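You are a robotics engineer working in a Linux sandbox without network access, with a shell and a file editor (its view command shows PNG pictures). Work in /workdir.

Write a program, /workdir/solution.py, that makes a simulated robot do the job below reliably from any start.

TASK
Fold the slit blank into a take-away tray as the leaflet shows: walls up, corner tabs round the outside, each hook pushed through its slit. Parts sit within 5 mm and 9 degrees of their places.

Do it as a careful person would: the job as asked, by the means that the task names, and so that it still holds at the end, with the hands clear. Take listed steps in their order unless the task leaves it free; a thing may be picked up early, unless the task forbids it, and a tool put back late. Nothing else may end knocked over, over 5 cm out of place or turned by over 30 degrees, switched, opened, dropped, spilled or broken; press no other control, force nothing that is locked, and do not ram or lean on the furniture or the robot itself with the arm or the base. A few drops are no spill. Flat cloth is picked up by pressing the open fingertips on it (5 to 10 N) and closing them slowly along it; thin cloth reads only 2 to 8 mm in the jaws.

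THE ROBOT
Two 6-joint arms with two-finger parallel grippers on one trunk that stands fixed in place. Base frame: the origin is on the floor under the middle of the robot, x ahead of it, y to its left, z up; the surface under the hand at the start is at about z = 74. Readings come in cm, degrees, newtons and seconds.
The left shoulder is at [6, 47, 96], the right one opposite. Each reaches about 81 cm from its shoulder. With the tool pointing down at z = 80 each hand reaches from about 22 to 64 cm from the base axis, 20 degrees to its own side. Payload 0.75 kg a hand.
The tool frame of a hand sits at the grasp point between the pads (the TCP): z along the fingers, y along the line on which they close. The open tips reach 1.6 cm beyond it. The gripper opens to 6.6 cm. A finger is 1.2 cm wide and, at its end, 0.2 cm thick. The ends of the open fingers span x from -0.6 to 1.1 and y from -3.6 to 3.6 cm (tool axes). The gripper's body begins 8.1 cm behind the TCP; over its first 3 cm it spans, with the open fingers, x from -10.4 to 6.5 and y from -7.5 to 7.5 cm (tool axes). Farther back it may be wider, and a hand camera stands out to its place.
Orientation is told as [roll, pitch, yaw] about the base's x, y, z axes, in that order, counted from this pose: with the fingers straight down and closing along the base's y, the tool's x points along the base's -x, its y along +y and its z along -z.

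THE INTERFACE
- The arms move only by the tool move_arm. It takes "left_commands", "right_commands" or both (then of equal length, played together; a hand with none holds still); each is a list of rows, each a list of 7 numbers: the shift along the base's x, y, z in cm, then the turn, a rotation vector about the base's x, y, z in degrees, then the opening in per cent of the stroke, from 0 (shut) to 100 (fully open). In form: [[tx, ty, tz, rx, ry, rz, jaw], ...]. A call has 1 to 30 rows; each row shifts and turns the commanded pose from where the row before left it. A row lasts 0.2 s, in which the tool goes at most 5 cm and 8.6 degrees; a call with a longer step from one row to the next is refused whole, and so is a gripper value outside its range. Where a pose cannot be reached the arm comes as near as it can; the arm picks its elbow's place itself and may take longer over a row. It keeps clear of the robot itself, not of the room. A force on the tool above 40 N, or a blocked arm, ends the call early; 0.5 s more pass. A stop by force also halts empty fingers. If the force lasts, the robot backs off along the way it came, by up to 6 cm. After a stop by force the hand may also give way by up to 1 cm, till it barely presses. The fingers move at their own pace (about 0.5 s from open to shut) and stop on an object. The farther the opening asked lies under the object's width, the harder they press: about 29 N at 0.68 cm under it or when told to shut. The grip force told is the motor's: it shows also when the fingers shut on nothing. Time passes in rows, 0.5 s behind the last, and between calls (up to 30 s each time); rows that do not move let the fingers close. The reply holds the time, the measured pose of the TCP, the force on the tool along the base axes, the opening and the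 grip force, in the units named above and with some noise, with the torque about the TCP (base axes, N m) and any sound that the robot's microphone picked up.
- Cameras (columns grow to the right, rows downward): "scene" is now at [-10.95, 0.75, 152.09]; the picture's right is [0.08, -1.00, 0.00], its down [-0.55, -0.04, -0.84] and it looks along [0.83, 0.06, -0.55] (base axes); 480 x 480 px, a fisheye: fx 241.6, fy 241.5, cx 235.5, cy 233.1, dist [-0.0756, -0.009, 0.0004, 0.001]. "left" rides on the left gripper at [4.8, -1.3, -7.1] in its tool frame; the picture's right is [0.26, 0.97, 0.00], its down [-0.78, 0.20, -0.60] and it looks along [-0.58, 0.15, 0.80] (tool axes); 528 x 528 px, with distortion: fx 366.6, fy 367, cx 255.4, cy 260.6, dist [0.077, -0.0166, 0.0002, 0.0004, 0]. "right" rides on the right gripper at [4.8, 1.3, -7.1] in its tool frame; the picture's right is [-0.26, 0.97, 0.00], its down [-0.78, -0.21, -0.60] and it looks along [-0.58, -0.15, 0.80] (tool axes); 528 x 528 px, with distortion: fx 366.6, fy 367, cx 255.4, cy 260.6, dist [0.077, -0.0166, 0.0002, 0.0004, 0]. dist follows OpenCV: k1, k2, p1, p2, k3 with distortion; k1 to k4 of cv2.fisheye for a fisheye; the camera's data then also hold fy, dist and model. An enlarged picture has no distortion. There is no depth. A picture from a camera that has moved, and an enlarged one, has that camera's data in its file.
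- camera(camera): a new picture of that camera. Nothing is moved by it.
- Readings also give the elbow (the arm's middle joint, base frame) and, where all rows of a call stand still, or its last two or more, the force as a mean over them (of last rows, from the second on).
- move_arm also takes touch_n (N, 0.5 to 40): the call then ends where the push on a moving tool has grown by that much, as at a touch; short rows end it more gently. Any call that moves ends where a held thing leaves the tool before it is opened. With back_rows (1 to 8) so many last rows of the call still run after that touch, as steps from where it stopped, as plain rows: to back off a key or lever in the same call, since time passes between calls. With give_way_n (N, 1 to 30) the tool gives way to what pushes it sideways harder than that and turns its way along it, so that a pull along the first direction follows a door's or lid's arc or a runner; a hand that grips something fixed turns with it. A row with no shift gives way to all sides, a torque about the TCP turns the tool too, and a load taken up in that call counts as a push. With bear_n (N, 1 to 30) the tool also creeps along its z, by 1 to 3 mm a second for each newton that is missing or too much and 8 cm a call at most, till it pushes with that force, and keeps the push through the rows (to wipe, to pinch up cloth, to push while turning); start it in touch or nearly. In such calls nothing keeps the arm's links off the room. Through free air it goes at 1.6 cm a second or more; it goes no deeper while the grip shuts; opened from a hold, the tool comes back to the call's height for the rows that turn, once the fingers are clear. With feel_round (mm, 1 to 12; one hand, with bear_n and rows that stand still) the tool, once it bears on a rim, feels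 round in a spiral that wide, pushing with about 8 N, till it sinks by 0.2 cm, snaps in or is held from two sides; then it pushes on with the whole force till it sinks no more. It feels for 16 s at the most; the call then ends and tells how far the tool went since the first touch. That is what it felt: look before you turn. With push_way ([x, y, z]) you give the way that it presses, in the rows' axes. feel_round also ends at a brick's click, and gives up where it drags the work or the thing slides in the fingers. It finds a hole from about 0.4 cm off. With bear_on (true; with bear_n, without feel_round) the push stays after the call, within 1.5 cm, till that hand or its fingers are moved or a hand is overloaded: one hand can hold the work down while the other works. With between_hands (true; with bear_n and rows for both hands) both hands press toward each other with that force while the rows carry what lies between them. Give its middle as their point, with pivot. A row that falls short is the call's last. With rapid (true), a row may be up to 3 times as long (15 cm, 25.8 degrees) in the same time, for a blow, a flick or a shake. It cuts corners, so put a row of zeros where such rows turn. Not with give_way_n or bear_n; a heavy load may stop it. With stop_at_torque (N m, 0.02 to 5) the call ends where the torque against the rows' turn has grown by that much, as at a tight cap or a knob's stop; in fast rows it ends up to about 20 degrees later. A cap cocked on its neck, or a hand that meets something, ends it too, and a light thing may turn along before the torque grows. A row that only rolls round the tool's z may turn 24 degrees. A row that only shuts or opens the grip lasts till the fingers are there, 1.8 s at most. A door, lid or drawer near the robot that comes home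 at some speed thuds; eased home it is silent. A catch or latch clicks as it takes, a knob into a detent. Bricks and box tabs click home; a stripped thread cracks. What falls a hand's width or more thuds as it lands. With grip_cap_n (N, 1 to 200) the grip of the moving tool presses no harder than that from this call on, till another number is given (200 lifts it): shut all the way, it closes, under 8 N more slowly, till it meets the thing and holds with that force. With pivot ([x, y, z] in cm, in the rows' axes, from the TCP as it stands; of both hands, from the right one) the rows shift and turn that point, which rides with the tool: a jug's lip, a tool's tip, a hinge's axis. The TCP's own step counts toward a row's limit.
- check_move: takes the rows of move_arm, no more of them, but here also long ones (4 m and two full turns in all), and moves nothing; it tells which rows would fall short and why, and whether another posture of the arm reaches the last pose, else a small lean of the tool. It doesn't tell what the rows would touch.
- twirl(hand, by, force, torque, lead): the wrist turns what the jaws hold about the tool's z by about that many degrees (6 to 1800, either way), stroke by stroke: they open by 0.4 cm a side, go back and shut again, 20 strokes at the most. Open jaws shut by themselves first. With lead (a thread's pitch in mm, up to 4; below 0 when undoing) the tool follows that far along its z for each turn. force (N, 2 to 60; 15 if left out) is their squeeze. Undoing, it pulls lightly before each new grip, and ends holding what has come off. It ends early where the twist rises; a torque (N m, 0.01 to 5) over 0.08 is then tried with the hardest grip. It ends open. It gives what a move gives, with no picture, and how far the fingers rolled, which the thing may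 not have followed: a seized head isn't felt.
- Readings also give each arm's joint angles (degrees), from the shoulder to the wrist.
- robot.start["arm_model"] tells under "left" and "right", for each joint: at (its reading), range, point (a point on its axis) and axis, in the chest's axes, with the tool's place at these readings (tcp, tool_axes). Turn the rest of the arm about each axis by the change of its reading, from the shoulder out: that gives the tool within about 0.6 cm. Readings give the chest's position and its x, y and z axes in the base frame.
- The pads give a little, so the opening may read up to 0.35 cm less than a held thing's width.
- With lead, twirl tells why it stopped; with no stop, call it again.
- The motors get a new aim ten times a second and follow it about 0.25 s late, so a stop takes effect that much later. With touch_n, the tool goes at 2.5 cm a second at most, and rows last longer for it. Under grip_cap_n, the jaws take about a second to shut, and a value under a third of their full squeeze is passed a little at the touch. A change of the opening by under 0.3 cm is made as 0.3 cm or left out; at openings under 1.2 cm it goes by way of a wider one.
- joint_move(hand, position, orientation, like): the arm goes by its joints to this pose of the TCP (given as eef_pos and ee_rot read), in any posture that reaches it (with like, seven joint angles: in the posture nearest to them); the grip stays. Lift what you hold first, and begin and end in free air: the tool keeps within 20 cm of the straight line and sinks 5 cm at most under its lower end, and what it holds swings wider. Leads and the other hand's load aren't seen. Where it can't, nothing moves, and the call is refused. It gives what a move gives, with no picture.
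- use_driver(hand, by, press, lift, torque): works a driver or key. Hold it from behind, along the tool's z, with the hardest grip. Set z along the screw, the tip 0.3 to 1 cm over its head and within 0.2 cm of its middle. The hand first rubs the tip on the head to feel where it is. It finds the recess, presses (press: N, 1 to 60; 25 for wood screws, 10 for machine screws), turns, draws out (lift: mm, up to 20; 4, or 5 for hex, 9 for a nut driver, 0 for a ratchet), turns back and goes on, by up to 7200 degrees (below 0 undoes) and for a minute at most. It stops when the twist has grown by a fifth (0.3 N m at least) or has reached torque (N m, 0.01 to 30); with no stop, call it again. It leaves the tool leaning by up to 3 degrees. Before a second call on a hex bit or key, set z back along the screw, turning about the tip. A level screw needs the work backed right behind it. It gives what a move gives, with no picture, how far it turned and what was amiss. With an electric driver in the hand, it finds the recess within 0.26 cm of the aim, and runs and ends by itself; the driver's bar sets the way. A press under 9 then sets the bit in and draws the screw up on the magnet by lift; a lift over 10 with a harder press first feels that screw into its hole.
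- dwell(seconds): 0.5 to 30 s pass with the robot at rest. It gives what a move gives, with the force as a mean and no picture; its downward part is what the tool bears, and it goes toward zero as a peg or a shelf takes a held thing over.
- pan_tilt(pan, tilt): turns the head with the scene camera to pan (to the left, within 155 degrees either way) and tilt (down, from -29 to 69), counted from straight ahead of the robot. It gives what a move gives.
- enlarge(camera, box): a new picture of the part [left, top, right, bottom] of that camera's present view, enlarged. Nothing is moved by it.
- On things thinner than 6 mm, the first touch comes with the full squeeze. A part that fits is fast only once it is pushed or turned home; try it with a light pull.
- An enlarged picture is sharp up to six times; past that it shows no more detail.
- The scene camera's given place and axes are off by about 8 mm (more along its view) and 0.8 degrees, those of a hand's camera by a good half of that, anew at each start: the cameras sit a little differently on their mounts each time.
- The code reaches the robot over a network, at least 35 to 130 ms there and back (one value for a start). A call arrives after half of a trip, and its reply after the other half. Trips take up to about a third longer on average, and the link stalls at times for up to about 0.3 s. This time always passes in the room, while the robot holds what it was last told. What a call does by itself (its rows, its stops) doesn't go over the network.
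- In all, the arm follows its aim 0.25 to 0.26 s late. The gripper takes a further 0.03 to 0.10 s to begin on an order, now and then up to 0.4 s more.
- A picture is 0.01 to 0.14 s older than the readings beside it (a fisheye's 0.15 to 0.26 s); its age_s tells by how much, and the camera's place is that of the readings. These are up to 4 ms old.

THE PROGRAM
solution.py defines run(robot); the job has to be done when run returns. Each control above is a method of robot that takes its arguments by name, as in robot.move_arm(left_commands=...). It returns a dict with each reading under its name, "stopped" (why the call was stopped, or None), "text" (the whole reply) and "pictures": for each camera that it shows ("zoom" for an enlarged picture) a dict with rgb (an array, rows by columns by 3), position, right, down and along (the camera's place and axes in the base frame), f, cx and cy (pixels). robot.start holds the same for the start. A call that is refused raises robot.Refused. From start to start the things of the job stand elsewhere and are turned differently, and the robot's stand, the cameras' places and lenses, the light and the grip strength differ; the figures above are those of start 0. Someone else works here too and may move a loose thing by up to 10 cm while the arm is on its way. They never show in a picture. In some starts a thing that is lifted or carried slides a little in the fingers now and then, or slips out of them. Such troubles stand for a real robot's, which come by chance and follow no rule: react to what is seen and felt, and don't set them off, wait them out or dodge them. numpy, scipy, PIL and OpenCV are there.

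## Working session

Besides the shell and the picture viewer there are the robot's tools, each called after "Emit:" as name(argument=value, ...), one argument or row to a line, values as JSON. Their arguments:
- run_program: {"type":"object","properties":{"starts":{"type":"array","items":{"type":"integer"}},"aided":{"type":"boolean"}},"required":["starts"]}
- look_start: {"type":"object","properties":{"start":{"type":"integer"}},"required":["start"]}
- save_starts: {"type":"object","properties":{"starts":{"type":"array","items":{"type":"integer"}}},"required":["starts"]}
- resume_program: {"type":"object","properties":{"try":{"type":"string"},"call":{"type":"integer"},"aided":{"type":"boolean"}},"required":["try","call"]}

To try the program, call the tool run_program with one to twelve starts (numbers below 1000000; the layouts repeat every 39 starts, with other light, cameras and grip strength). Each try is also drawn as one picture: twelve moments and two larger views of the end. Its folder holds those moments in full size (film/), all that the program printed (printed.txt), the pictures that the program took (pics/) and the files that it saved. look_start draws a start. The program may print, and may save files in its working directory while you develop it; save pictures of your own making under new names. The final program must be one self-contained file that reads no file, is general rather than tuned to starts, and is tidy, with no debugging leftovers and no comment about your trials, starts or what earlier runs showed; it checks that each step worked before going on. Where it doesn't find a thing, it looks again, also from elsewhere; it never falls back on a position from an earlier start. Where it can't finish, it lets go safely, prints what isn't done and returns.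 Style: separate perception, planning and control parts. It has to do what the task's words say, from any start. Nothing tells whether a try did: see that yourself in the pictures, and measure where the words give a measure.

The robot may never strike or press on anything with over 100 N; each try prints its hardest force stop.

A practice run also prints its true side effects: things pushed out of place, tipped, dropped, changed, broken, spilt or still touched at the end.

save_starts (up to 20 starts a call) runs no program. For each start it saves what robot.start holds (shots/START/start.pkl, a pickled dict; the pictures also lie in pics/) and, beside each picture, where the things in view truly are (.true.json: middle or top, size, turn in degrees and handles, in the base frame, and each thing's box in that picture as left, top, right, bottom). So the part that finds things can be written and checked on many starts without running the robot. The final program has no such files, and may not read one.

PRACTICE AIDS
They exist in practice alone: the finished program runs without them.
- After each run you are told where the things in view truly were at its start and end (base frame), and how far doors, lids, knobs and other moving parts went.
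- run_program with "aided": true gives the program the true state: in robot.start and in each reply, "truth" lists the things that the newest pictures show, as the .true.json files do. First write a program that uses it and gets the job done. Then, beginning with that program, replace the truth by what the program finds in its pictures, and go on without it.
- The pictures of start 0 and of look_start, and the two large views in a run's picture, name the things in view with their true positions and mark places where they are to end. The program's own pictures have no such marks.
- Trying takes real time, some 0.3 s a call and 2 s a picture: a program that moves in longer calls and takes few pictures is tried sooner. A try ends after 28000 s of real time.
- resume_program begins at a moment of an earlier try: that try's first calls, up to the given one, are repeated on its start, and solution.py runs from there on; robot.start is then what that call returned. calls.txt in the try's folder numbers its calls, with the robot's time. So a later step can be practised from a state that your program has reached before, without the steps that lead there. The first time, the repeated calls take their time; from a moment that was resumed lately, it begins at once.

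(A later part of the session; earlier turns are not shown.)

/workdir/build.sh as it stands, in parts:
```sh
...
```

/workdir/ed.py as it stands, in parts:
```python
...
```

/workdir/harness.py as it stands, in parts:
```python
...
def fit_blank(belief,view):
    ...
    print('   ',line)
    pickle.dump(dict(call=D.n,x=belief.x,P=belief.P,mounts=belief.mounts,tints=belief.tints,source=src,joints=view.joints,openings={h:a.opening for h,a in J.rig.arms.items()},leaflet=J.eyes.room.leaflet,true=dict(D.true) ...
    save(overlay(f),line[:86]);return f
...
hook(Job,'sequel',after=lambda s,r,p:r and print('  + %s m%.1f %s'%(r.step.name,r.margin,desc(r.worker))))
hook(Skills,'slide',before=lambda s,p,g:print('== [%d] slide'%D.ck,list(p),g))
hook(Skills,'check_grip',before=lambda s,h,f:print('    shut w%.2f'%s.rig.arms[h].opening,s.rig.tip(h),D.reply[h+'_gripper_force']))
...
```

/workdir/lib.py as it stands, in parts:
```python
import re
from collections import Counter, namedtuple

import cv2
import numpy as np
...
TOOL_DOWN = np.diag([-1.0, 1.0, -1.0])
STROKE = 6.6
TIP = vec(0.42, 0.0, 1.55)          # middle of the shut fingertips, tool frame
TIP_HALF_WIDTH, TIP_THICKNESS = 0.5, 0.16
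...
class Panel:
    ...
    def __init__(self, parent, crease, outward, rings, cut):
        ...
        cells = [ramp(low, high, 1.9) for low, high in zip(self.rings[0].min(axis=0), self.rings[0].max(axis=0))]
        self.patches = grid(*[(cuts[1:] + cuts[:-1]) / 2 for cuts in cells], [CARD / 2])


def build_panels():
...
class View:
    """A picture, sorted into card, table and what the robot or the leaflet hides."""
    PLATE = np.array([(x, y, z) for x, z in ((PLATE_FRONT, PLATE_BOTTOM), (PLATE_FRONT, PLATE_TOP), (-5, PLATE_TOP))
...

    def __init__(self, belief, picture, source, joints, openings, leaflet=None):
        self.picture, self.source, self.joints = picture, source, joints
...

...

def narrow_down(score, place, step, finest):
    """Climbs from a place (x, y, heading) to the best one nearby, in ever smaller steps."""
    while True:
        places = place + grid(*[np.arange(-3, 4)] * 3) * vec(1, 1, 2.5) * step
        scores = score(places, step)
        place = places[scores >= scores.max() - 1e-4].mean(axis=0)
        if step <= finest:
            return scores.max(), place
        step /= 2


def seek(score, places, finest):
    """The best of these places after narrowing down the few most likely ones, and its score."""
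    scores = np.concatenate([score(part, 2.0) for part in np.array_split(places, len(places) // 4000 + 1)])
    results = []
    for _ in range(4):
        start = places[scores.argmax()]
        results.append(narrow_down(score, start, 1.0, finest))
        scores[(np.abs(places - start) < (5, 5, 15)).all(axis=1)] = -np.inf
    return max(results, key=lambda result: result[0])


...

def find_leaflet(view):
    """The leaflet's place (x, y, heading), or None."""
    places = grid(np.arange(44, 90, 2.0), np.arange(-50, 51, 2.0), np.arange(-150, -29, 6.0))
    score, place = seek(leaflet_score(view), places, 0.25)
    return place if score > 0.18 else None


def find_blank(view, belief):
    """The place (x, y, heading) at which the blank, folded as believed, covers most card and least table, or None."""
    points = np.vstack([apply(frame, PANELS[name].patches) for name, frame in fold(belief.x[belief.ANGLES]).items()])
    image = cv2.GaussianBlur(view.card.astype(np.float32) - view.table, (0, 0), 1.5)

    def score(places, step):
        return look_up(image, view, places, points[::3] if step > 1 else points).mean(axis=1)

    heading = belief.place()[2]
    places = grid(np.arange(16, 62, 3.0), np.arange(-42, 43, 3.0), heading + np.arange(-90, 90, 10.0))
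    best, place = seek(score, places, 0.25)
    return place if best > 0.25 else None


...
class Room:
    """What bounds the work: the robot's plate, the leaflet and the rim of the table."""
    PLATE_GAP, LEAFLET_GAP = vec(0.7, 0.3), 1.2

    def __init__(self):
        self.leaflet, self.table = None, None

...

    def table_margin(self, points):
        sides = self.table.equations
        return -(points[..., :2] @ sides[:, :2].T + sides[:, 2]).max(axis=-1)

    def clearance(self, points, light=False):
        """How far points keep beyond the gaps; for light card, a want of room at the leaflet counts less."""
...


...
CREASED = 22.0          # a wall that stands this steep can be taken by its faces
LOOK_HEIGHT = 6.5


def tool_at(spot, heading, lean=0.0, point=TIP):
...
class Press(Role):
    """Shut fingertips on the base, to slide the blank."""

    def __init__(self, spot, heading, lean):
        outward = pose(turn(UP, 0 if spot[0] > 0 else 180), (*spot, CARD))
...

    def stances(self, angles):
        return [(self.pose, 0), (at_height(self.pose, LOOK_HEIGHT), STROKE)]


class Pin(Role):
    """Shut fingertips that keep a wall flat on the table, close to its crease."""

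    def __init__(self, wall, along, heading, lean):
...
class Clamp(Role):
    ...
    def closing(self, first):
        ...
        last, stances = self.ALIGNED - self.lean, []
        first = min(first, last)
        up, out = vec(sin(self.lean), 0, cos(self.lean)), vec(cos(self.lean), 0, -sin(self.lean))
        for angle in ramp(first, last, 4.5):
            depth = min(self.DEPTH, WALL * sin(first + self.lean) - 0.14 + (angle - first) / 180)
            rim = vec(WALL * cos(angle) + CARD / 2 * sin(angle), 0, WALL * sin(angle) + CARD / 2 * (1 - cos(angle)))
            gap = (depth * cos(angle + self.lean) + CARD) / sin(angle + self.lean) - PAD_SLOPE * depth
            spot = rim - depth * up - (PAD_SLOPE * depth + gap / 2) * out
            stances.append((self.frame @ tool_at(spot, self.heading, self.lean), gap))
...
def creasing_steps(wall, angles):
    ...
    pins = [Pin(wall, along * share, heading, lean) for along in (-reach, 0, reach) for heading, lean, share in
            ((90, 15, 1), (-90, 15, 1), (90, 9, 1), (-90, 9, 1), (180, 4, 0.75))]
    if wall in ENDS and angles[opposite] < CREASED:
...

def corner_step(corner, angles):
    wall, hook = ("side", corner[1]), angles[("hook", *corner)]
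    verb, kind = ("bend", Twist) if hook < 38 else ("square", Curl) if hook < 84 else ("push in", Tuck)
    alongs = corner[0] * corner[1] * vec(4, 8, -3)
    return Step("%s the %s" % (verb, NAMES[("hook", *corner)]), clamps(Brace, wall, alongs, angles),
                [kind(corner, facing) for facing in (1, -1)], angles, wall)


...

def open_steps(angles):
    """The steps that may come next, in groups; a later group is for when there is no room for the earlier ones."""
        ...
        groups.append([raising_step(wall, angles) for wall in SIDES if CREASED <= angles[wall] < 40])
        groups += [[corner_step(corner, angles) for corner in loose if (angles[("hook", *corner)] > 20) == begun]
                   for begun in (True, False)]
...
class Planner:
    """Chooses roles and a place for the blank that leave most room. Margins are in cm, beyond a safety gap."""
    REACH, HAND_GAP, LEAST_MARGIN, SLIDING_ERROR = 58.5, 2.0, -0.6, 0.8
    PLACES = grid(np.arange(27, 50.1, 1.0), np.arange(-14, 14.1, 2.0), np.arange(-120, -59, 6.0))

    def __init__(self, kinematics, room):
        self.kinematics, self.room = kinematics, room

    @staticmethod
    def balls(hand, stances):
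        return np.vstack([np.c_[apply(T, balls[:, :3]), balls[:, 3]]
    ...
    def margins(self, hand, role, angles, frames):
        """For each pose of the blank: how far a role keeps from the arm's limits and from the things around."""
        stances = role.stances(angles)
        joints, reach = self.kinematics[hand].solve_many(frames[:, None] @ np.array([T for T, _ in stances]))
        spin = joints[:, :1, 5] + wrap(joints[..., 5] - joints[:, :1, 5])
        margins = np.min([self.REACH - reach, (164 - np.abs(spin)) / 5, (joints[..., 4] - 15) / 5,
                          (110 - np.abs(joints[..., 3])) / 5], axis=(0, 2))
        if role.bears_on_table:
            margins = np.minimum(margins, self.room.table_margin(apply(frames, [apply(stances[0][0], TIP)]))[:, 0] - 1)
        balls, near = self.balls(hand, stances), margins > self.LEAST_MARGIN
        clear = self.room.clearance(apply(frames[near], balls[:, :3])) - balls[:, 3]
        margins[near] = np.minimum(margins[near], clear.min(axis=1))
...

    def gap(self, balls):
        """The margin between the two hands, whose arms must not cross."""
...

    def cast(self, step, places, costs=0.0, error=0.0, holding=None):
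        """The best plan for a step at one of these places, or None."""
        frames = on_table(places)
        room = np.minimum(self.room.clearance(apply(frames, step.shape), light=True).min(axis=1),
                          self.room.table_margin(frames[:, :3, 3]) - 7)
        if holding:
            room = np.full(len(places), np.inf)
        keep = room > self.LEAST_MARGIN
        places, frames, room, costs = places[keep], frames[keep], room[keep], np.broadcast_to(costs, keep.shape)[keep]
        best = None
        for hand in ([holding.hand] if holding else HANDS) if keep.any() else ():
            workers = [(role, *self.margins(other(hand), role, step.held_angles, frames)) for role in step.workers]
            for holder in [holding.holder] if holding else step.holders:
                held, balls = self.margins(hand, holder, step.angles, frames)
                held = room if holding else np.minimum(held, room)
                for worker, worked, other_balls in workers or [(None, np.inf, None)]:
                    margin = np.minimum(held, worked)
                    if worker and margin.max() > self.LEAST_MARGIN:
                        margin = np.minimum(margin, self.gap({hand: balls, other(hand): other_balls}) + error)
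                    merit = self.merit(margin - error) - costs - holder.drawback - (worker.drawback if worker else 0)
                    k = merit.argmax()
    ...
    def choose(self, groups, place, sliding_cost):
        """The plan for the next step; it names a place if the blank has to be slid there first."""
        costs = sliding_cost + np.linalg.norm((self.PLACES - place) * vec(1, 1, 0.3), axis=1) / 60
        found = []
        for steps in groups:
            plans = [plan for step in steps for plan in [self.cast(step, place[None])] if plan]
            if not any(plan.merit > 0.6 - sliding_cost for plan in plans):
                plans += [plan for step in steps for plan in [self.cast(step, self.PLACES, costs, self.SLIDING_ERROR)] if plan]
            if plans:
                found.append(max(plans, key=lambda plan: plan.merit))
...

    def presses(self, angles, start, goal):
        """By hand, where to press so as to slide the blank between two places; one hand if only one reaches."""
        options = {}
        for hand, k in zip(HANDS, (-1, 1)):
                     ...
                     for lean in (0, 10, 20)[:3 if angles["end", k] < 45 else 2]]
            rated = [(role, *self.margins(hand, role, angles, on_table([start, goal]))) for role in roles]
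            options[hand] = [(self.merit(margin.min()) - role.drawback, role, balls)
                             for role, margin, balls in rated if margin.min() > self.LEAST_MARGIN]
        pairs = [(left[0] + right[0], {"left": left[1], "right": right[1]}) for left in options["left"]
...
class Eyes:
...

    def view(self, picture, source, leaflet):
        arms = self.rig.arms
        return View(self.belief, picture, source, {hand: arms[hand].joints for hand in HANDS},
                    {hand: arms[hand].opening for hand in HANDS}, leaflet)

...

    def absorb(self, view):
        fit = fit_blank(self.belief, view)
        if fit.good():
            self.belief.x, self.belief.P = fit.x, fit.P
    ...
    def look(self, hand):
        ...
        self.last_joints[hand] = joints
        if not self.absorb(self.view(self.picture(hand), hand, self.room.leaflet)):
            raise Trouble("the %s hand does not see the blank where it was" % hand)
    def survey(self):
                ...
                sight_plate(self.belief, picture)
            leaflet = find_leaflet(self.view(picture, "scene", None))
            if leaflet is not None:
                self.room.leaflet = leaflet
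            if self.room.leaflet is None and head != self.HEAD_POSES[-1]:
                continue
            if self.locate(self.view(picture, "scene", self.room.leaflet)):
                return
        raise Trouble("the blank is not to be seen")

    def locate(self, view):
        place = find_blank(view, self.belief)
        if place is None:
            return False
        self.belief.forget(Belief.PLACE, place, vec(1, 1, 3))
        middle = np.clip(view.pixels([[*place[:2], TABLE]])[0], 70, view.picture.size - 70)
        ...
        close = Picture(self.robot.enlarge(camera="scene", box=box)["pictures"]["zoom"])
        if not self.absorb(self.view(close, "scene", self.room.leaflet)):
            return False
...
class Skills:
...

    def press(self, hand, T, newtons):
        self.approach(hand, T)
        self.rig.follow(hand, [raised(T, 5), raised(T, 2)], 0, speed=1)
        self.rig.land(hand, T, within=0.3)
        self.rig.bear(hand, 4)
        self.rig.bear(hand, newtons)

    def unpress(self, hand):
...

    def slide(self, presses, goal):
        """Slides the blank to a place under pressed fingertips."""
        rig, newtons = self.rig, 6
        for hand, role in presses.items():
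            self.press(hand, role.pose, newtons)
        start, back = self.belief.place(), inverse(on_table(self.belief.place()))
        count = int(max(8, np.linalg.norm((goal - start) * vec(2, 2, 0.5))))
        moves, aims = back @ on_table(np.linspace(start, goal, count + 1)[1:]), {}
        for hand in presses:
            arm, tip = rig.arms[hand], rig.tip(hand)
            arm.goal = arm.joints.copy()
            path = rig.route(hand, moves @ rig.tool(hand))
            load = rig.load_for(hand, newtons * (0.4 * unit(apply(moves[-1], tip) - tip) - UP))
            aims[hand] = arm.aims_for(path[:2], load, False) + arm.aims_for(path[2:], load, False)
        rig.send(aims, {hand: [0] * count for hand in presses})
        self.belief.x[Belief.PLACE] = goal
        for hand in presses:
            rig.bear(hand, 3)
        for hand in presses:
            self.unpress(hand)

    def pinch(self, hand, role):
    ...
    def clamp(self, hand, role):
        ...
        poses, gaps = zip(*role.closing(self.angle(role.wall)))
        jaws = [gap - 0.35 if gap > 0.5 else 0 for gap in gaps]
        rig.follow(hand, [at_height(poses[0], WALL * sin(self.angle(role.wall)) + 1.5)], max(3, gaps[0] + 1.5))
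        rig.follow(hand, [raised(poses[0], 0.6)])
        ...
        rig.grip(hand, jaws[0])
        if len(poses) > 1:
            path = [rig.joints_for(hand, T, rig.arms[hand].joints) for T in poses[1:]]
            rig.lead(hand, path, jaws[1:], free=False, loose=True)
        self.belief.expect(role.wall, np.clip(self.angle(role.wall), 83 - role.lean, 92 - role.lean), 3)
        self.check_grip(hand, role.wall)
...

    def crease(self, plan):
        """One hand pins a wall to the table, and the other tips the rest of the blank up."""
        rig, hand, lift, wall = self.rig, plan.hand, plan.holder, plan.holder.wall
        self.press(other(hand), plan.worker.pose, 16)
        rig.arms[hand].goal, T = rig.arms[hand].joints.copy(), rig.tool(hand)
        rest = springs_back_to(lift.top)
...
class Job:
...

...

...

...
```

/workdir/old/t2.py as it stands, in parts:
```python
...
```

```bash
cd /workdir; cp -r src old/src_062; python - <<'E'
from ed import *
ed(A,"from collections import Counter, namedtuple\n","from collections import Counter, namedtuple\nfrom contextlib import contextmanager\n")
ed(B,"""        self.patches = grid(*[(cuts[1:] + cuts[:-1]) / 2 for cuts in cells], [CARD / 2])
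""","""        self.patches = grid(*[(cuts[1:] + cuts[:-1]) / 2 for cuts in cells], [CARD / 2])
        self.patch_area = np.prod([cuts[1] - cuts[0] for cuts in cells])
""")
ed(R,'''def seek(score, places, finest):
    """The best of these places after narrowing down the few most likely ones, and its score."""
    scores = np.concatenate([score(part, 2.0) for part in np.array_split(places, len(places) // 4000 + 1)])
    results = []
    for _ in range(4):
        start = places[scores.argmax()]
        results.append(narrow_down(score, start, 1.0, finest))
        scores[(np.abs(places - start) < (5, 5, 15)).all(axis=1)] = -np.inf
    return max(results, key=lambda result: result[0])
''','''def seek(score, places, least, last_seen):
    """The likely places of a thing, best first; where it was last seen counts for a little more."""
    scores = np.concatenate([score(part, 2.0) for part in np.array_split(places, len(places) // 4000 + 1)])
    results = []
    for _ in range(5):
        start = places[scores.argmax()]
        results.append(narrow_down(score, start))
        scores[(np.abs(places - start) < (5, 5, 15)).all(axis=1)] = -np.inf
    if last_seen is not None:
        value, place = narrow_down(score, last_seen)
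        results.append((1.05 * value, place))
    return [place for value, place in sorted(results, key=lambda result: -result[0]) if value > least]
''','''def narrow_down(score, place, step, finest):
    """Climbs from a place (x, y, heading) to the best one nearby, in ever smaller steps."""
    while True:
''','''def narrow_down(score, place):
    """Climbs from a place (x, y, heading) to the best one nearby, in ever smaller steps."""
    for step in (1.0, 0.5, 0.25):
''','''        if step <= finest:
            return scores.max(), place
        step /= 2
''','''    return scores.max(), place
''','''def find_leaflet(view):
    """The leaflet's place (x, y, heading), or None."""
''','''def find_leaflet(view, last_seen):
    """Likely places (x, y, heading) of the leaflet."""
''','''    score, place = seek(leaflet_score(view), places, 0.25)
    return place if score > 0.18 else None
''','''    return seek(leaflet_score(view), places, 0.18, last_seen)
''','''    """The place (x, y, heading) at which the blank, folded as believed, covers most card and least table, or None."""
    points = np.vstack([apply(frame, PANELS[name].patches) for name, frame in fold(belief.x[belief.ANGLES]).items()])
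''','''    """Places (x, y, heading) at which the blank, folded as believed, covers most card and least table."""
    frames = fold(belief.x[belief.ANGLES])
    points = np.vstack([apply(frames[name], panel.patches) for name, panel in PANELS.items()])
    faces = np.array([frames[name][:3, 2] * panel.patch_area for name, panel in PANELS.items() for _ in panel.patches])
''','''        return look_up(image, view, places, points[::3] if step > 1 else points).mean(axis=1)
''','''        some, T = slice(None, None, 3 if step > 1 else 1), on_table(places)
        areas = np.abs(np.einsum("nji,nj->ni", T[:, :3, :3], view.picture.pose[:3, 3] - T[:, :3, 3]) @ faces[some].T)
        return np.average(look_up(image, view, places, points[some]), axis=1, weights=areas)
''','''    best, place = seek(score, places, 0.25)
    return place if best > 0.25 else None
''','''    return seek(score, places, 0.25, belief.place())
''','''    PLATE_GAP, LEAFLET_GAP = vec(0.7, 0.3), 1.2
''','''    PLATE_GAP, LEAFLET_GAP = vec(0.7, 0.3), 1.2
    UNSEEN = 25.5       # up to here the plate hides the table from the head
''','''    def table_margin(self, points):
        sides = self.table.equations
        return -(points[..., :2] @ sides[:, :2].T + sides[:, 2]).max(axis=-1)
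''','''    def table_margin(self, points, trust=0.0):
        """How far points lie inside the table's rim; where the plate hides it, the table is trusted to go on so far."""
        sides, hidden = self.table.equations, (self.table.points[self.table.simplices, 0] < self.UNSEEN).all(axis=1)
        return (trust * hidden - points[..., :2] @ sides[:, :2].T - sides[:, 2]).min(axis=-1)
''')
ed(P,'''        return [(self.pose, 0), (at_height(self.pose, LOOK_HEIGHT), STROKE)]


class Pin(Role):
    """Shut fingertips that keep a wall flat on the table, close to its crease."""
''','''        return [(raised(self.pose, -self.NEWTONS * GIVE), 0), (at_height(self.pose, LOOK_HEIGHT), STROKE)]


class Pin(Role):
    """Shut fingertips that keep a wall flat on the table, close to its crease."""
    NEWTONS = 16
''','''    """Shut fingertips on the base, to slide the blank."""
''','''    """Shut fingertips on the base, to slide the blank."""
    NEWTONS = 6
''','''        return [(self.pose, 0), (at_height(self.pose, LOOK_HEIGHT), STROKE)]


class Pinch''','''        return [(raised(self.pose, -self.NEWTONS * GIVE), 0), (at_height(self.pose, LOOK_HEIGHT), STROKE)]


class Pinch''','''LOOK_HEIGHT = 6.5
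''','''LOOK_HEIGHT = 6.5
GIVE = 0.09             # cm by which a hand is aimed beyond a surface for each newton
''','(180, 4, 0.75)','(180, -3, 0.75)',
'''        first = min(first, last)
        up, out = vec(sin(self.lean), 0, cos(self.lean)), vec(cos(self.lean), 0, -sin(self.lean))
        for angle in ramp(first, last, 4.5):
            depth = min(self.DEPTH, WALL * sin(first + self.lean) - 0.14 + (angle - first) / 180)
            rim = vec(WALL * cos(angle) + CARD / 2 * sin(angle), 0, WALL * sin(angle) + CARD / 2 * (1 - cos(angle)))
            gap = (depth * cos(angle + self.lean) + CARD) / sin(angle + self.lean) - PAD_SLOPE * depth
''','''        angles = ramp(min(first, last), last, 3)
        depths = np.minimum(self.DEPTH, WALL * sin(angles[0] + self.lean) - 0.14 + (angles - angles[0]) / 180)
        gaps = (depths * cos(angles + self.lean) + CARD) / sin(angles + self.lean) - PAD_SLOPE * depths
        up, out = vec(sin(self.lean), 0, cos(self.lean)), vec(cos(self.lean), 0, -sin(self.lean))
        for gap in np.linspace(gaps[0], gaps[-1], max(1, int((gaps[0] - gaps[-1]) / JAW_STEP)) + 1):
            angle, depth = (np.interp(-gap, -gaps, values) for values in (angles, depths))
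            rim = vec(WALL * cos(angle) + CARD / 2 * sin(angle), 0, WALL * sin(angle) + CARD / 2 * (1 - cos(angle)))
''','''def corner_step(corner, angles):
    wall, hook = ("side", corner[1]), angles[("hook", *corner)]
    verb, kind = ("bend", Twist) if hook < 38 else ("square", Curl) if hook < 84 else ("push in", Tuck)
    alongs = corner[0] * corner[1] * vec(4, 8, -3)
    return Step("%s the %s" % (verb, NAMES[("hook", *corner)]), clamps(Brace, wall, alongs, angles),
                [kind(corner, facing) for facing in (1, -1)], angles, wall)
''','''def corner_step(corner, angles, tries):
    """The next step at a loose corner; after each try at squaring its hook, a little less will do."""
    wall, hook = ("side", corner[1]), ("hook", *corner)
    names = {kind: "%s the %s" % (verb, NAMES[hook]) for kind, verb in ((Twist, "bend"), (Curl, "square"), (Tuck, "push in"))}
    kind = Twist if angles[hook] < 38 else Curl if angles[hook] < 90 - 2.5 * tries[names[Curl]] else Tuck
    return Step(names[kind], clamps(Brace, wall, corner[0] * corner[1] * vec(4, 8, -3), angles),
                [kind(corner, facing) for facing in (1, -1)], angles, wall)
''','def open_steps(angles):','def open_steps(angles, tries):','[[corner_step(corner, angles) for corner','[[corner_step(corner, angles, tries) for corner',
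'''        self.kinematics, self.room = kinematics, room

''','''        self.kinematics, self.room = kinematics, room
        self.failures = {hand: [] for hand in HANDS}

''','''        """For each pose of the blank: how far a role keeps from the arm's limits and from the things around."""
        stances = role.stances(angles)
''','''        """For each pose of the blank: how far a role keeps from the arm's limits and from the things around."""
        stances = role.stances(angles)
        tips = apply(frames, [apply(stances[0][0], TIP)])[:, 0]
''','''                          (110 - np.abs(joints[..., 3])) / 5], axis=(0, 2))
        if role.bears_on_table:
            margins = np.minimum(margins, self.room.table_margin(apply(frames, [apply(stances[0][0], TIP)]))[:, 0] - 1)
''','''                          (110 - np.abs(joints[..., 3])) / 5], axis=(0, 2))
        margins = np.minimum(margins, (self.room.table_margin(tips, self.TRUST) - self.BACKGROUND) / 2)
        if role.bears_on_table:
            margins = np.minimum(margins, self.room.table_margin(tips) - 1)
''','''    def gap(self, balls):''','''    def drawbacks(self, hand, role, angles, frames):
        """For each pose of the blank: what speaks against a role, such as that it has failed about there."""
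        poses = frames @ role.stances(angles)[0][0]
        return role.drawback + sum(0.5 * (np.abs(poses - T) < (0.2, 0.2, 0.2, 2.5)).all(axis=(1, 2)) for T in self.failures[hand])

    def gap(self, balls):''','''58.5, 2.0, -0.6, 0.8
''','''58.5, 2.0, -0.6, 0.8
    BACKGROUND, TRUST = 2.5, 5.0    # table that a hand's camera needs round the work, and that is taken to lie unseen
''','''        room = np.minimum(self.room.clearance(apply(frames, step.shape), light=True).min(axis=1),
                          self.room.table_margin(frames[:, :3, 3]) - 7)
        if holding:
            room = np.full(len(places), np.inf)
''','''        room = np.full(len(places), np.inf) if holding else self.room_for(step.shape, frames)
''','''            workers = [(role, *self.margins(other(hand), role, step.held_angles, frames)) for role in step.workers]
''','''            workers = [(role, *self.margins(other(hand), role, step.held_angles, frames),
                        self.drawbacks(other(hand), role, step.held_angles, frames)) for role in step.workers]
''','''                for worker, worked, other_balls in workers or [(None, np.inf, None)]:
''','''                against = costs + self.drawbacks(hand, holder, step.angles, frames)
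                for worker, worked, other_balls, drawbacks in workers or [(None, np.inf, None, 0)]:
''','''self.merit(margin - error) - costs - holder.drawback - (worker.drawback if worker else 0)''','''self.merit(margin - error) - against - drawbacks''',
'''    def cast(self, step,''','''    def room_for(self, shape, frames):
        """For each pose of the blank: how far these points of it keep from the things around and from the table's rim."""
        points = apply(frames, shape)
        inside = self.room.table_margin(apply(frames, shape[ConvexHull(shape[:, :2]).vertices]), self.TRUST).min(axis=1)
        return np.minimum(self.room.clearance(points, light=True).min(axis=1), np.maximum(inside, inside / 6))

    def cast(self, step,''','''    def presses(self, angles, start, goal):
        """By hand, where to press so as to slide the blank between two places; one hand if only one reaches."""
''','''    def way(self, angles, start, goal):
        """The places through which to slide the blank: straight on, or by a detour if the leaflet is in the way."""
        rim = rim_points(angles)

        def cost(stops):
            path = np.vstack([np.linspace(a, b, 24 // (len(stops) - 1)) for a, b in zip(stops, stops[1:])])
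            length = np.linalg.norm(np.diff(stops, axis=0) * vec(1, 1, 0.3), axis=1).sum()
            return (length + len(stops)) / 400 - np.minimum(self.room_for(rim, on_table(path)), 0).mean()

        shares = grid(*[np.linspace(0, 1, 4)] * 3)[1:-1]
        return min([[start, goal]] + [[start, start + share * (goal - start), goal] for share in shares], key=cost)

    def presses(self, angles, way):
        """By hand, where to press so as to slide the blank through these places; one hand if only one reaches."""
''','on_table([start, goal])','on_table(way)')
ed(A,"STROKE = 6.6\n","STROKE, JAW_STEP = 6.6, 0.34       # the jaws make no smaller change of their opening\n")
ed(G,'''            leaflet = find_leaflet(self.view(picture, "scene", None))
            if leaflet is not None:
                self.room.leaflet = leaflet
''','''            leaflets = find_leaflet(self.view(picture, "scene", None), self.room.leaflet)
            if leaflets:
                self.room.leaflet = leaflets[0]
''','''            if self.locate(self.view(picture, "scene", self.room.leaflet)):
                return
''','''            view = self.view(picture, "scene", self.room.leaflet)
            if any(self.locate(view, place) for place in find_blank(view, self.belief)[:2]):
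                return
''','''    def locate(self, view):
        place = find_blank(view, self.belief)
        if place is None:
            return False
''','''    def locate(self, view, place):
        """Tells whether a close look bears out that the blank lies about at this place."""
''')
ed(R,'''    return [place for value, place in sorted(results, key=lambda result: -result[0]) if value > least]
''','''    found = []
    for value, place in sorted(results, key=lambda result: -result[0]):
        if value > least and not any((np.abs(place - better) < (2, 2, 6)).all() for better in found):
            found.append(place)
    return found
''')
ed(H,'''    def press(self, hand, T, newtons):
        self.approach(hand, T)
        self.rig.follow(hand, [raised(T, 5), raised(T, 2)], 0, speed=1)
        self.rig.land(hand, T, within=0.3)
        self.rig.bear(hand, 4)
        self.rig.bear(hand, newtons)
''','''    def press(self, hand, role):
        self.approach(hand, role.pose)
        self.rig.follow(hand, [raised(role.pose, 5), raised(role.pose, 2)], 0, speed=1)
        self.rig.land(hand, role.pose, within=0.3)
        self.rig.bear(hand, 4)
        self.rig.bear(hand, role.NEWTONS)
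''','''    def slide(self, presses, goal):
        """Slides the blank to a place under pressed fingertips."""
        rig, newtons = self.rig, 6
        for hand, role in presses.items():
            self.press(hand, role.pose, newtons)
''','''    def drag(self, hands, goal):
        """Slides the blank straight to a place under the pressed fingertips."""
        rig = self.rig
''','''        for hand in presses:
            arm, tip =''','''        for hand in hands:
            arm, tip =''','rig.load_for(hand, newtons * (0.4','rig.load_for(hand, Press.NEWTONS * (0.4','''for hand in presses})
        self.belief.x[Belief.PLACE] = goal
        for hand in presses:
            rig.bear(hand, 3)
        for hand in presses:
            self.unpress(hand)
''','''for hand in hands})
        self.belief.x[Belief.PLACE] = goal

    def slide(self, hands, way):
        for place in way[1:]:
            self.drag(hands, place)
        for hand in hands:
            self.rig.bear(hand, 3)
        for hand in hands:
            self.unpress(hand)
''','''        jaws = [gap - 0.35 if gap > 0.5 else 0 for gap in gaps]
''','''        jaws = [gap - 0.35 if gap > 0.35 + JAW_STEP else 0 for gap in gaps]
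''','''        if len(poses) > 1:
            path = [rig.joints_for(hand, T, rig.arms[hand].joints) for T in poses[1:]]
            rig.lead(hand, path, jaws[1:], free=False, loose=True)
''','''        rig.lead(hand, [rig.joints_for(hand, T, rig.arms[hand].joints) for T in poses[1:]], jaws[1:], free=False, loose=True)
        rig.grip(hand, 0)
''','''    def crease(self, plan):
        """One hand pins a wall to the table, and the other tips the rest of the blank up."""
        rig, hand, lift, wall = self.rig, plan.hand, plan.holder, plan.holder.wall
        self.press(other(hand), plan.worker.pose, 16)
''','''    def crease(self, hand, lift, pin):
        """Tips the blank up while the other hand pins a wall to the table."""
        rig, wall = self.rig, lift.wall
''','at_height(plan.worker.pose, LOOK_HEIGHT)','at_height(pin.pose, LOOK_HEIGHT)')
s=open(H).read()
a=s.index('    def carry_out(self, plan):');b=s.index('    def report(self):')
s=s[:a]+'''    @contextmanager
    def blaming(self, hand, role):
        """Leaves the planner a note of where a hand was if its part goes wrong."""
        failures = self.planner.failures[hand]
        failures.append(self.belief.blank() @ role.stances(self.belief.angles())[0][0])
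        yield
        failures.pop()

    def slide(self, goal):
        angles = self.belief.angles()
        way = self.planner.way(angles, self.belief.place(), goal)
        presses = self.planner.presses(angles, way)
        try:
            for hand, role in presses.items():
                with self.blaming(hand, role):
                    self.skills.press(hand, role)
            self.skills.slide(list(presses), way)
        finally:
            self.clear_hands()

    def carry_out(self, plan):
        skills, grip = self.skills, getattr(plan.holder, "grip", plan.holder)
        before = skills.angle(grip.wall)
        self.tries[plan.step.name] += 1
        try:
            with self.blaming(plan.hand, grip):
                {Pinch: skills.pinch, Clamp: skills.clamp, Brace: skills.brace}[type(grip)](plan.hand, grip)
            sequel = plan
            while sequel and sequel.worker:
                with self.blaming(other(plan.hand), sequel.worker):
                    self.work_on(sequel)
                    sequel = self.sequel(sequel)
        finally:
            self.clear_hands((other(plan.hand), plan.hand))
            tied = any(locked(corner, self.belief.angles()) for corner in CORNERS if ("side", corner[1]) == grip.wall)
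            if skills.angle(grip.wall) > 70:
                self.belief.expect(grip.wall, *((88, 2) if tied else (before, 2) if before > 70 else (50, 5)))

    def work_on(self, plan):
        skills, hand = self.skills, other(plan.hand)
        {Pin: skills.press, Overfold: skills.overfold, Twist: skills.twist, Curl: skills.curl,
         Tuck: skills.tuck}[type(plan.worker)](hand, plan.worker)
        if isinstance(plan.holder, Lift):
            skills.crease(plan.hand, plan.holder, plan.worker)

    def sequel(self, plan):
        """The next step at the same corner, if the last one worked and the holding hand can stay as it is."""
        angles = self.belief.angles()
        if not isinstance(plan.worker, CornerRole) or locked(plan.worker.corner, angles):
            return None
        step = corner_step(plan.worker.corner, angles, self.tries)
        if step.name == plan.step.name:
            raise Trouble("the %s has not gone far enough" % NAMES[plan.worker.flap])
        plan = self.planner.cast(step, self.belief.place()[None], holding=plan)
        if plan is None or plan.margin < 0 or self.tries[step.name] >= self.TRIES:
            return None
        self.tries[step.name] += 1
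        return plan

    def advance(self):
        """Does one step, or slides the blank to where it can be done; False when there is none left to try."""
        self.eyes.survey()
        angles = self.belief.angles()
        groups = [[step for step in steps if self.tries[step.name] < self.TRIES] for steps in open_steps(angles, self.tries)]
        plan = self.planner.choose(groups, self.belief.place(), 0.8 + 1.5 * self.slides)
        if plan is None or self.slides > self.TRIES:
            return False
        if plan.place is None:
            self.slides = 0
            self.carry_out(plan)
        else:
            self.slides += 1
            self.slide(plan.place)
        return True

    def work(self):
        for _ in range(self.ROUNDS):
            try:
                if not self.advance():
                    break
            except self.faults as fault:
                print("Trying again:", fault)

'''+s[b:]
open(H,'w').write(s)
ed(H,"TRIES, ROUNDS = 5, 90","TRIES, ROUNDS = 7, 90")
ed(P,'''            options[hand] = [(self.merit(margin.min()) - role.drawback, role, balls)
''','''            options[hand] = [(self.merit(margin.min()) - np.max(self.drawbacks(hand, role, angles, on_table(way))), role, balls)
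''')
ed('harness.py',"hook(Skills,'slide',before=lambda s,p,g:print('== [%d] slide'%D.ck,list(p),g))","hook(Planner,'presses',after=lambda s,p,a,w:print('== [%d] slide'%D.ck,len(p),*w[1:]))")
ed('t2.py',"while open_steps(A):","N=Counter()\n    while open_steps(A,N):","{**A,hold.holder.wall:90})","{**A,hold.holder.wall:90},N)","P.choose(open_steps(A),","P.choose(open_steps(A,N),","for g in open_steps(A) for","for g in open_steps(A,N) for",
"pr=P.presses(A,place,p.place);order+='_' if len(pr)==2 else '!%d'%len(pr)","w=P.way(A,place,p.place);pr=P.presses(A,w);order+='_~'[len(w)-2] if len(pr)==2 else '!%d'%len(pr);c=min(P.room_for(rim_points(A),on_table(np.linspace(a,b,12))).min() for a,b in zip(w,w[1:]));order+='[%.1f]'%(6*c) if c<-.2 else ''")
E
./build.sh; (OMP_NUM_THREADS=1 timeout 560 python t2.py 0 0 1 3 5 7 14 > /tmp/a.txt 2>&1 &  OMP_NUM_THREADS=1 timeout 560 python t2.py 0 15 17 24 26 28 31 > /tmp/b.txt 2>&1; wait); cat /tmp/a.txt /tmp/b.txt
```

```text
0 slides 5 worst 0.2 draw 0.0 _ce_ceoocB_cFrrtuktu_kt'uk_t'uk 6s
1 slides 7 worst 0.0 draw 0.0 _ce_ceoocF_cBr_rtu'kt'u'_k_t'uktu_k 6s
3 slides 7 worst -0.1 draw 0.0 _ce_ceoocB_cFr_rtu'kt'u'_ktu_t'uk(-0.1)_k 5s
5 STUCK ['crease the right end wall', 'crease the left end wall']
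7 STUCK ['push in the back left hook', 'bend the back right hook']
14 slides 7 worst -0.6 draw 0.8 ~ce~ce(-0.6)o(-0.0)o(-0.0)~cF~cBrrt'u'k'_tuk_tuk~t'uk 8s
15 slides 9 worst -0.4 draw 0.8 ~ce(-0.1)~ce(-0.1)o(-0.1)o(-0.1)cF(-0.1)~cBr_rt'(-0.4)u'~[-2.4]t'u~~[-1.3]k'_k~t(-0.0)u'kt(-0.0)uk(-0.1) 9s
17 slides 9 worst -0.2 draw 0.0 ~[-1.4]ce_ce(-0.2)oocF_cBr_rtu'ktu__k_t'u'_k_t'uk(-0.1) 7s
24 slides 13 worst -0.3 draw 0.8 _ce_ceo_ocFrtuk___cB(-0.3)r_tuk_t'u___k_t'u_k 13s
26 slides 6 worst -0.1 draw 0.0 _ce_ce(-0.0)o(-0.0)o(-0.0)cF(-0.0)_cBrrt'u'k_tu'k_tu_t'uk(-0.1)k(-0.1) 7s
28 STUCK ['bend the back right hook']
31 slides 7 worst 0.0 draw 0.0 _ce_ceoocBcFr_rtu'ktu__k_t'u'k'_t'uk 6s
```

```bash
cd /workdir; cat > t4.py <<'E'
from lib import *
import pickle,sys
from mont import mont
LAY=pickle.load(open('layouts.pkl','rb'));ims=[];ns=list(map(int,sys.argv[1:]))
for n in ns:
    place,leaf,tb=LAY[n];im=np.full((300,400,3),255,np.uint8);px=lambda p:np.rint(np.c_[200-p[:,1]*3.6,320-p[:,0]*3.6]).astype(np.int32)
    h=ConvexHull(tb[:,:2]);cv2.fillPoly(im,[px(h.points[h.vertices])],(170,200,255))
    for P in PANELS.values(): cv2.fillPoly(im,[px(apply(on_table(place),P.rims[0]))],(200,150,80))
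    if leaf is not None: cv2.fillConvexPoly(im,cv2.convexHull(px(apply(on_table(leaf),leaflet_points([-1,1],[0,1])))),(90,90,90))
    cv2.polylines(im,[px(np.array([[18,-55],[18,55]]))],False,(0,0,0))
    for y in(47,-47):
        for r in (58,): cv2.circle(im,tuple(map(int,px(np.array([[6,y]]))[0])),int(r*3.6),(255,0,0))
    ims.append(im)
mont(ims,'m0.png',4,None,[str(n) for n in ns])
E
python t4.py 5 7 14 15 17 24 26 28; python t2.py 1 7 14 28 | cut -c1-110 | grep -E 'STUCK|\[|slides'
```

```text
   crease the right end wall m 1.4 [  50.    8. -120.] left Pinch0.00^58/0.3 Pin0.00
   crease the left end wall m 1.9 [  42.   -6. -120.] right Clamp(e+1,-5,-90,0)^52/0 Pin0.42
   crease the back side wall m 0.2 [  43.    0. -120.] left Clamp(s-1,-8,90,0)^52/0 Pin0.10
   bend the back left hook m -0.1 [ 41.  -6. -96.] right Brace(s+1,-8,90,0) Twist+1
   push in the front left hook m 0.7 [  43.   -6. -108.] right Brace(s-1,8,90,0) Tuck+1
   bend the back left hook m -0.1 [ 41.  -6. -96.] right Brace(s+1,-8,90,0) Twist+1
7 STUCK ['push in the back left hook', 'bend the back right hook']
   crease the left end wall m 0.9 [ 39. -12. -60.] right Pinch0.00^58/0.3 Pin0.00
   crease the right end wall m -0.1 [ 34.   4. -90.] left Clamp(e-1,0,90,0)^58/0 Pin0.00
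   crease the front side wall m 2.3 [  42.  -14. -120.] right Clamp(e+1,5,90,0)^58/0.75 Pin0.00
   crease the back side wall m 0.6 [ 36. -10. -78.] left Clamp(e-1,5,90,0)^58/0.5 Pin0.25
   bend the front left hook m 3.0 [ 42. -14. -96.] right Brace(s-1,4,-90,0) Twist-1
   bend the front right hook m 2.0 [ 39. -12. -96.] left Brace(s-1,-8,90,0) Twist-1
   bend the back right hook m 1.5 [ 34.  -2. -78.] left Brace(s+1,8,-90,0) Twist+1
14 slides 7 worst -0.6 draw 0.8 ~ce~ce(-0.6)o(-0.0)o(-0.0)~cF~cBrrt'u'k'_tuk_tuk~t'uk 8s
   crease the right end wall m 1.8 [  49.    8. -120.] left Pinch0.00^58/0.3 Pin0.00
   crease the left end wall m 1.8 [  42.  -10. -108.] right Clamp(e+1,-5,90,0)^58/0 Pin0.00
   crease the back side wall m 0.2 [  43.    0. -120.] left Clamp(s-1,-8,90,0)^52/0 Pin0.10
   push in the front left hook m 2.9 [ 50.  -4. -96.] right Brace(s-1,8,-90,0) Tuck+1
   bend the back left hook m 1.2 [ 41. -12. -78.] right Brace(s+1,-8,90,0) Twist+1
   push in the back left hook m 0.4 [ 40. -14. -60.] right Brace(s+1,-4,90,-3) Tuck+1
28 STUCK ['bend the back right hook']
```

View /workdir/m0.png

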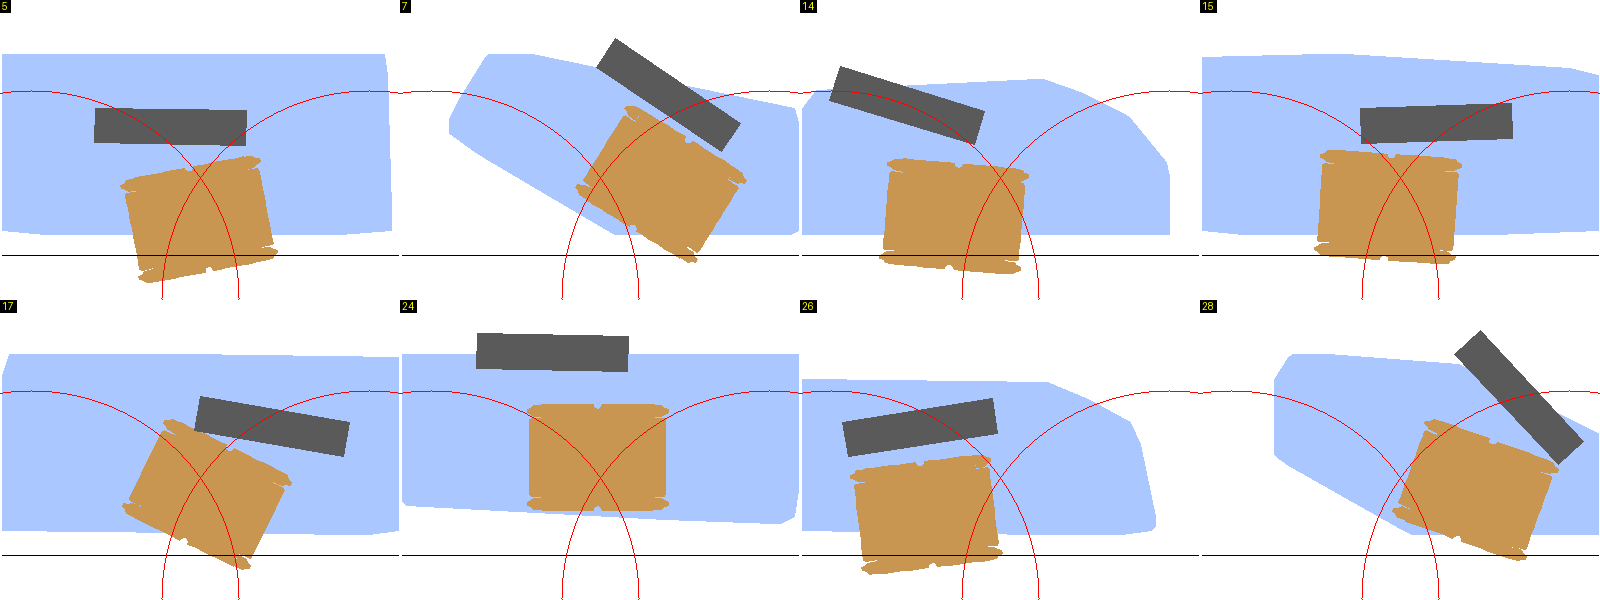

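```bash
cd /workdir; python - <<'E'
from ed import *
ed(P,'''        """For each pose of the blank: how far these points of it keep from the things around and from the table's rim."""
        points = apply(frames, shape)
        inside = self.room.table_margin(apply(frames, shape[ConvexHull(shape[:, :2]).vertices]), self.TRUST).min(axis=1)
        return np.minimum(self.room.clearance(points, light=True).min(axis=1), np.maximum(inside, inside / 6))
''','''        """For each pose of the blank: how far its shape keeps from the things around, and its middle from the rim."""
        return np.minimum(self.room.clearance(apply(frames, shape), light=True).min(axis=1),
                          self.room.table_margin(frames[:, :3, 3]) - 7)

    def overhang(self, angles, places):
        """By how much the blank stands out over the table's rim at each place."""
        rim = rim_points(angles)
        corners = apply(on_table(places), rim[ConvexHull(rim[:, :2]).vertices])
        return np.maximum(0, -self.room.table_margin(corners, trusting=True).min(axis=-1))

    @staticmethod
    def distance(places, place):
        return np.linalg.norm(np.subtract(places, place) * vec(1, 1, 0.3), axis=-1)
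''','''    BACKGROUND, TRUST = 2.5, 5.0    # table that a hand's camera needs round the work, and that is taken to lie unseen
''','''    BACKGROUND = 2.5    # a hand's camera needs so much table round the work
''','table_margin(tips, self.TRUST)','table_margin(tips, trusting=True)',
'np.arange(-14, 14.1, 2.0), np.arange(-120, -59, 6.0)','np.arange(-20, 20.1, 2.0), np.arange(-126, -53, 6.0)',
'''        costs = sliding_cost + np.linalg.norm((self.PLACES - place) * vec(1, 1, 0.3), axis=1) / 60
''','''        costs = sliding_cost + self.distance(self.PLACES, place) / 60
''','''        best = None
''','''        best, costs = None, costs + self.overhang(step.angles, places) / 20
''','''            length = np.linalg.norm(np.diff(stops, axis=0) * vec(1, 1, 0.3), axis=1).sum()
''','''            length = self.distance(stops[1:], stops[:-1]).sum()
''','''    def way(self,''','''    def resting_place(self, angles, place):
        """The nearest place at which the whole tray stands on the table."""
        cramped = np.minimum(self.room_for(rim_points(angles), on_table(self.PLACES)) - 1, 0)
        return self.PLACES[np.argmin(self.distance(self.PLACES, place) + 20 * (self.overhang(angles, self.PLACES) - cramped))]

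    def way(self,''')
ed(R,'''    UNSEEN = 25.5       # up to here the plate hides the table from the head
''','''    UNSEEN, TRUST = 25.5, 5.0       # up to here the plate hides the table, which is trusted to go on so far
''','''trust=0.0):
        """How far points lie inside the table's rim; where the plate hides it, the table is trusted to go on so far."""
''','''trusting=False):
        """How far points lie inside the table's rim."""
''','(trust * hidden -','(trusting * self.TRUST * hidden -',
'''    def clearance(self''','''    def beyond_table(self, middle):
        """Squares in the table's plane, round about this point, that lie beyond its rim."""
        if self.table is None:
            return []
        spots = middle + grid(np.arange(-30, 30.1, 1.5), np.arange(-30, 30.1, 1.5), [0])
        return spots[self.table_margin(spots, trusting=True) < -0.5, None] + grid((-0.75, 0.75), (-0.75, 0.75), [0])

    def clearance(self''')
ed(F,'''    """A picture, sorted into card, table and what the robot or the leaflet hides."""''','''    """A picture, sorted into card, table and what is left out: the robot, the leaflet and any further shapes."""''',
'openings, leaflet=None):','openings, leaflet=None, shapes=()):','''        if leaflet is not None:
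            face''','''        for shape in shapes:
            self.hide(shape)
        if leaflet is not None:
            face''')
ed(G,'''    def view(self, picture, source, leaflet):''','''    def view(self, picture, source, leaflet=None, shapes=()):''','for hand in HANDS}, leaflet)','for hand in HANDS}, leaflet, shapes)',
'''    def absorb(self, view):
        fit = fit_blank(self.belief, view)
''','''    def absorb(self, picture, source):
        beyond = self.room.beyond_table(self.belief.blank()[:3, 3])
        fit = fit_blank(self.belief, self.view(picture, source, self.room.leaflet, beyond))
''','self.absorb(self.view(self.picture(hand), hand, self.room.leaflet))','self.absorb(self.picture(hand), hand)',
'self.absorb(self.view(close, "scene", self.room.leaflet))','self.absorb(close, "scene")','self.view(picture, "scene", None)','self.view(picture, "scene")')
ed(H,'''        plan = self.planner.choose(groups, self.belief.place(), 0.8 + 1.5 * self.slides)
        if plan is None or self.slides > self.TRIES:
            return False
        if plan.place is None:
            self.slides = 0
            self.carry_out(plan)
        else:
            self.slides += 1
            self.slide(plan.place)
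        return True
''','''        plan = self.planner.choose(groups, place, 0.8 + 1.5 * self.slides)
        if plan and plan.place is None:
            self.slides = 0
            self.carry_out(plan)
        elif self.slides < self.TRIES and (plan or self.planner.overhang(angles, place) > 1.5):
            self.slides += 1
            self.slide(plan.place if plan else self.planner.resting_place(angles, place))
        else:
            return False
        return True
''','''        angles = self.belief.angles()
        groups =''','''        angles, place = self.belief.angles(), self.belief.place()
        groups =''')
ed('t2.py',"room.leaflet=leaf if leaf","room.leaflet=leaf+vec(.5,0,0) if leaf")
ed('harness.py',"leaflet=J.eyes.room.leaflet,","leaflet=J.eyes.room.leaflet,shapes=J.eyes.room.beyond_table(belief.blank()[:3,3]),")
ed('refit.py',"d['leaflet'])","d['leaflet'],d.get('shapes',()))")
E
./build.sh; (OMP_NUM_THREADS=1 timeout 570 python t2.py 0 $(seq 0 19) > /tmp/a.txt 2>&1 &  OMP_NUM_THREADS=1 timeout 570 python t2.py 0 $(seq 20 38) > /tmp/b.txt 2>&1; wait); cat /tmp/a.txt /tmp/b.txt
```

```text
0 slides 6 worst 0.4 draw 0.0 _ce_ceoocB_cFrrtu_ktuk_t'uk_t'uk 8s
1 slides 7 worst 0.0 draw 0.0 _ce~ceoocF_cBr_rtu'kt'u'_k_t'uktu_k 9s
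2 slides 6 worst 0.2 draw 0.4 _ce_ceoo_cF_cBrtu_ktukt'u_kt'uk 11s
3 slides 7 worst -0.1 draw 0.4 _ce_ceoocB_cFrrtu'ktu_k_tu'_k_t'uk(-0.1) 8s
4 slides 7 worst 0.7 draw 0.0 _ce_ceoo_cF_cBr_rtuktuk_t'uk_t'uk 12s
5 slides 14 worst -0.2 draw 0.8 ~ce(-0.1)~ce(-0.2)o(-0.2)o(-0.2)cF(-0.2)~cBr_rt______u'k_t'u'_k_t'uk_tuk 14s
6 slides 7 worst 0.2 draw 0.0 ce_ceoo_cF_cBrtu_ktuk_t'u__kt'uk 12s
7 slides 8 worst 0.5 draw 0.8 _ce_ceoocF_cBr_tutu'k__k_t'u_kt'uk 11s
8 slides 6 worst 0.0 draw 0.8 ce_ceoo_cF_cBrtu_ktuk_t'u_kt'uk 11s
9 slides 7 worst -0.0 draw 0.0 _ce_ceoocB!1cFrrt(-0.0)u!1[-1.5]kt'u'_ktu_k_t'uk 8s
10 slides 4 worst 0.4 draw 0.4 ce_ceoocB_cFr_rt'uktuktuk_t'uk 6s
11 slides 6 worst 0.9 draw 0.0 _ce_ceoocB_cFrrtu_ktuk_t'uk_t'uk 9s
12 slides 7 worst 0.5 draw 0.0 _ce_ceoo_cB_cFr_rt'uk_tuktuk_t'uk 11s
13 slides 5 worst 0.1 draw 0.0 ce_ceoocF_cBrtu_ktuk_t'uk_t'uk 9s
14 slides 9 worst -0.6 draw 0.0 ~ce~ce(-0.6)o(-0.0)o(-0.0)~cF~cBr~rtuk!1tu'_k_tuk~t'uk 12s
15 slides 9 worst -0.0 draw 0.0 _ce~ce(-0.0)o(-0.0)o(-0.0)cF(-0.0)_cBr_r(-0.0)t(-0.0)u'k_tu'_k_t'u_k_tuk 9s
16 slides 6 worst 0.3 draw 0.4 _ce_ceoocF_cBrt_uktuk_t'u_kt'uk 10s
17 slides 9 worst 0.2 draw 0.0 ~ce_ceoocB!1cFrr!1tu~[-2.7]kt'u'_k_tu_t'uk_k 10s
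18 slides 8 worst 0.5 draw 0.0 _ce_ceoo_cB_cFr_rt'u_k_tuktuk_t'uk 12s
19 slides 5 worst 0.9 draw 0.0 ce_ceoocB_cFrrtu_ktuk_t'uk_t'uk 8s
20 slides 6 worst 0.3 draw 0.4 _ce_ceoocB_cFr_rtuktukt'u'_k_t'uk 7s
21 slides 7 worst 0.3 draw 0.0 _ce_ceoo_cB_cFrrtu'ktu_t'u'k_k_t'uk 10s
22 slides 6 worst 0.5 draw 0.0 ce_ceoo_cF_cBrtu_ktuk_t'uk_t'u'k 10s
23 slides 5 worst 0.2 draw 0.4 ~ce_ceoocB_cFr_rtuktukt'u'_kt'uk 7s
24 slides 8 worst 0.3 draw 0.0 _ce_ceoocF_cBr_tuktuk_t'u_k_t'u_k 12s
25 slides 6 worst 0.3 draw 0.4 ce_ceoo_cF_cBrtu_ktuk_t'uk_t'uk 11s
26 slides 7 worst -0.0 draw 0.4 _ce_ce(-0.0)o(-0.0)o(-0.0)cB(-0.0)~cFrrtu~[-2.1]kt'u'_ktu_k_t'uk 11s
27 slides 7 worst -0.1 draw 0.4 ce(-0.1)_ceoo_cF_cBr_rtuktuk_tu'_k_t'uk 13s
28 slides 8 worst -0.1 draw 0.0 _ce_ceoo_cF_cBrtu_ktuk_tu'_k_t'uk(-0.1) 12s
29 slides 6 worst -0.1 draw 0.0 _ce_ceoo_cF_cBr_rtu'ktut'u'k'_t'ukk(-0.1) 9s
30 slides 5 worst 0.1 draw 0.0 ce_ceoocF_cBrtu_ktuk_t'uk_t'uk 8s
31 slides 8 worst 0.0 draw 0.0 _ce_ceoocF_cBr_rtu'ktu__k_t'u'k'_t'uk 10s
32 slides 6 worst 0.1 draw 0.4 _ce_ceoocB_cFrrtu_ktuk_t'u'k_t'uk 7s
33 slides 4 worst 0.5 draw 0.0 ceceoocB_cFrrtu_ktuk_t'uk_t'uk 8s
34 slides 5 worst 0.3 draw 0.0 ce_ceoocF_cBrtu'ktut'u_t'uk_k_k 8s
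35 slides 6 worst 0.6 draw 0.4 ce_ceoo_cF_cBrt_uktuk_t'u_kt'uk 13s
36 slides 8 worst 0.3 draw 0.4 _ce_ceoocB_cFrrtu'ktu__k_tu'_k_t'uk 10s
37 slides 6 worst 0.2 draw 0.0 ce_ceoo_cF_cBrtu_ktuk_t'u'k_t'uk 11s
38 slides 5 worst 0.6 draw 0.4 ce_ceoocF_cBrtu_ktuk_t'u_kt'uk 9s
```

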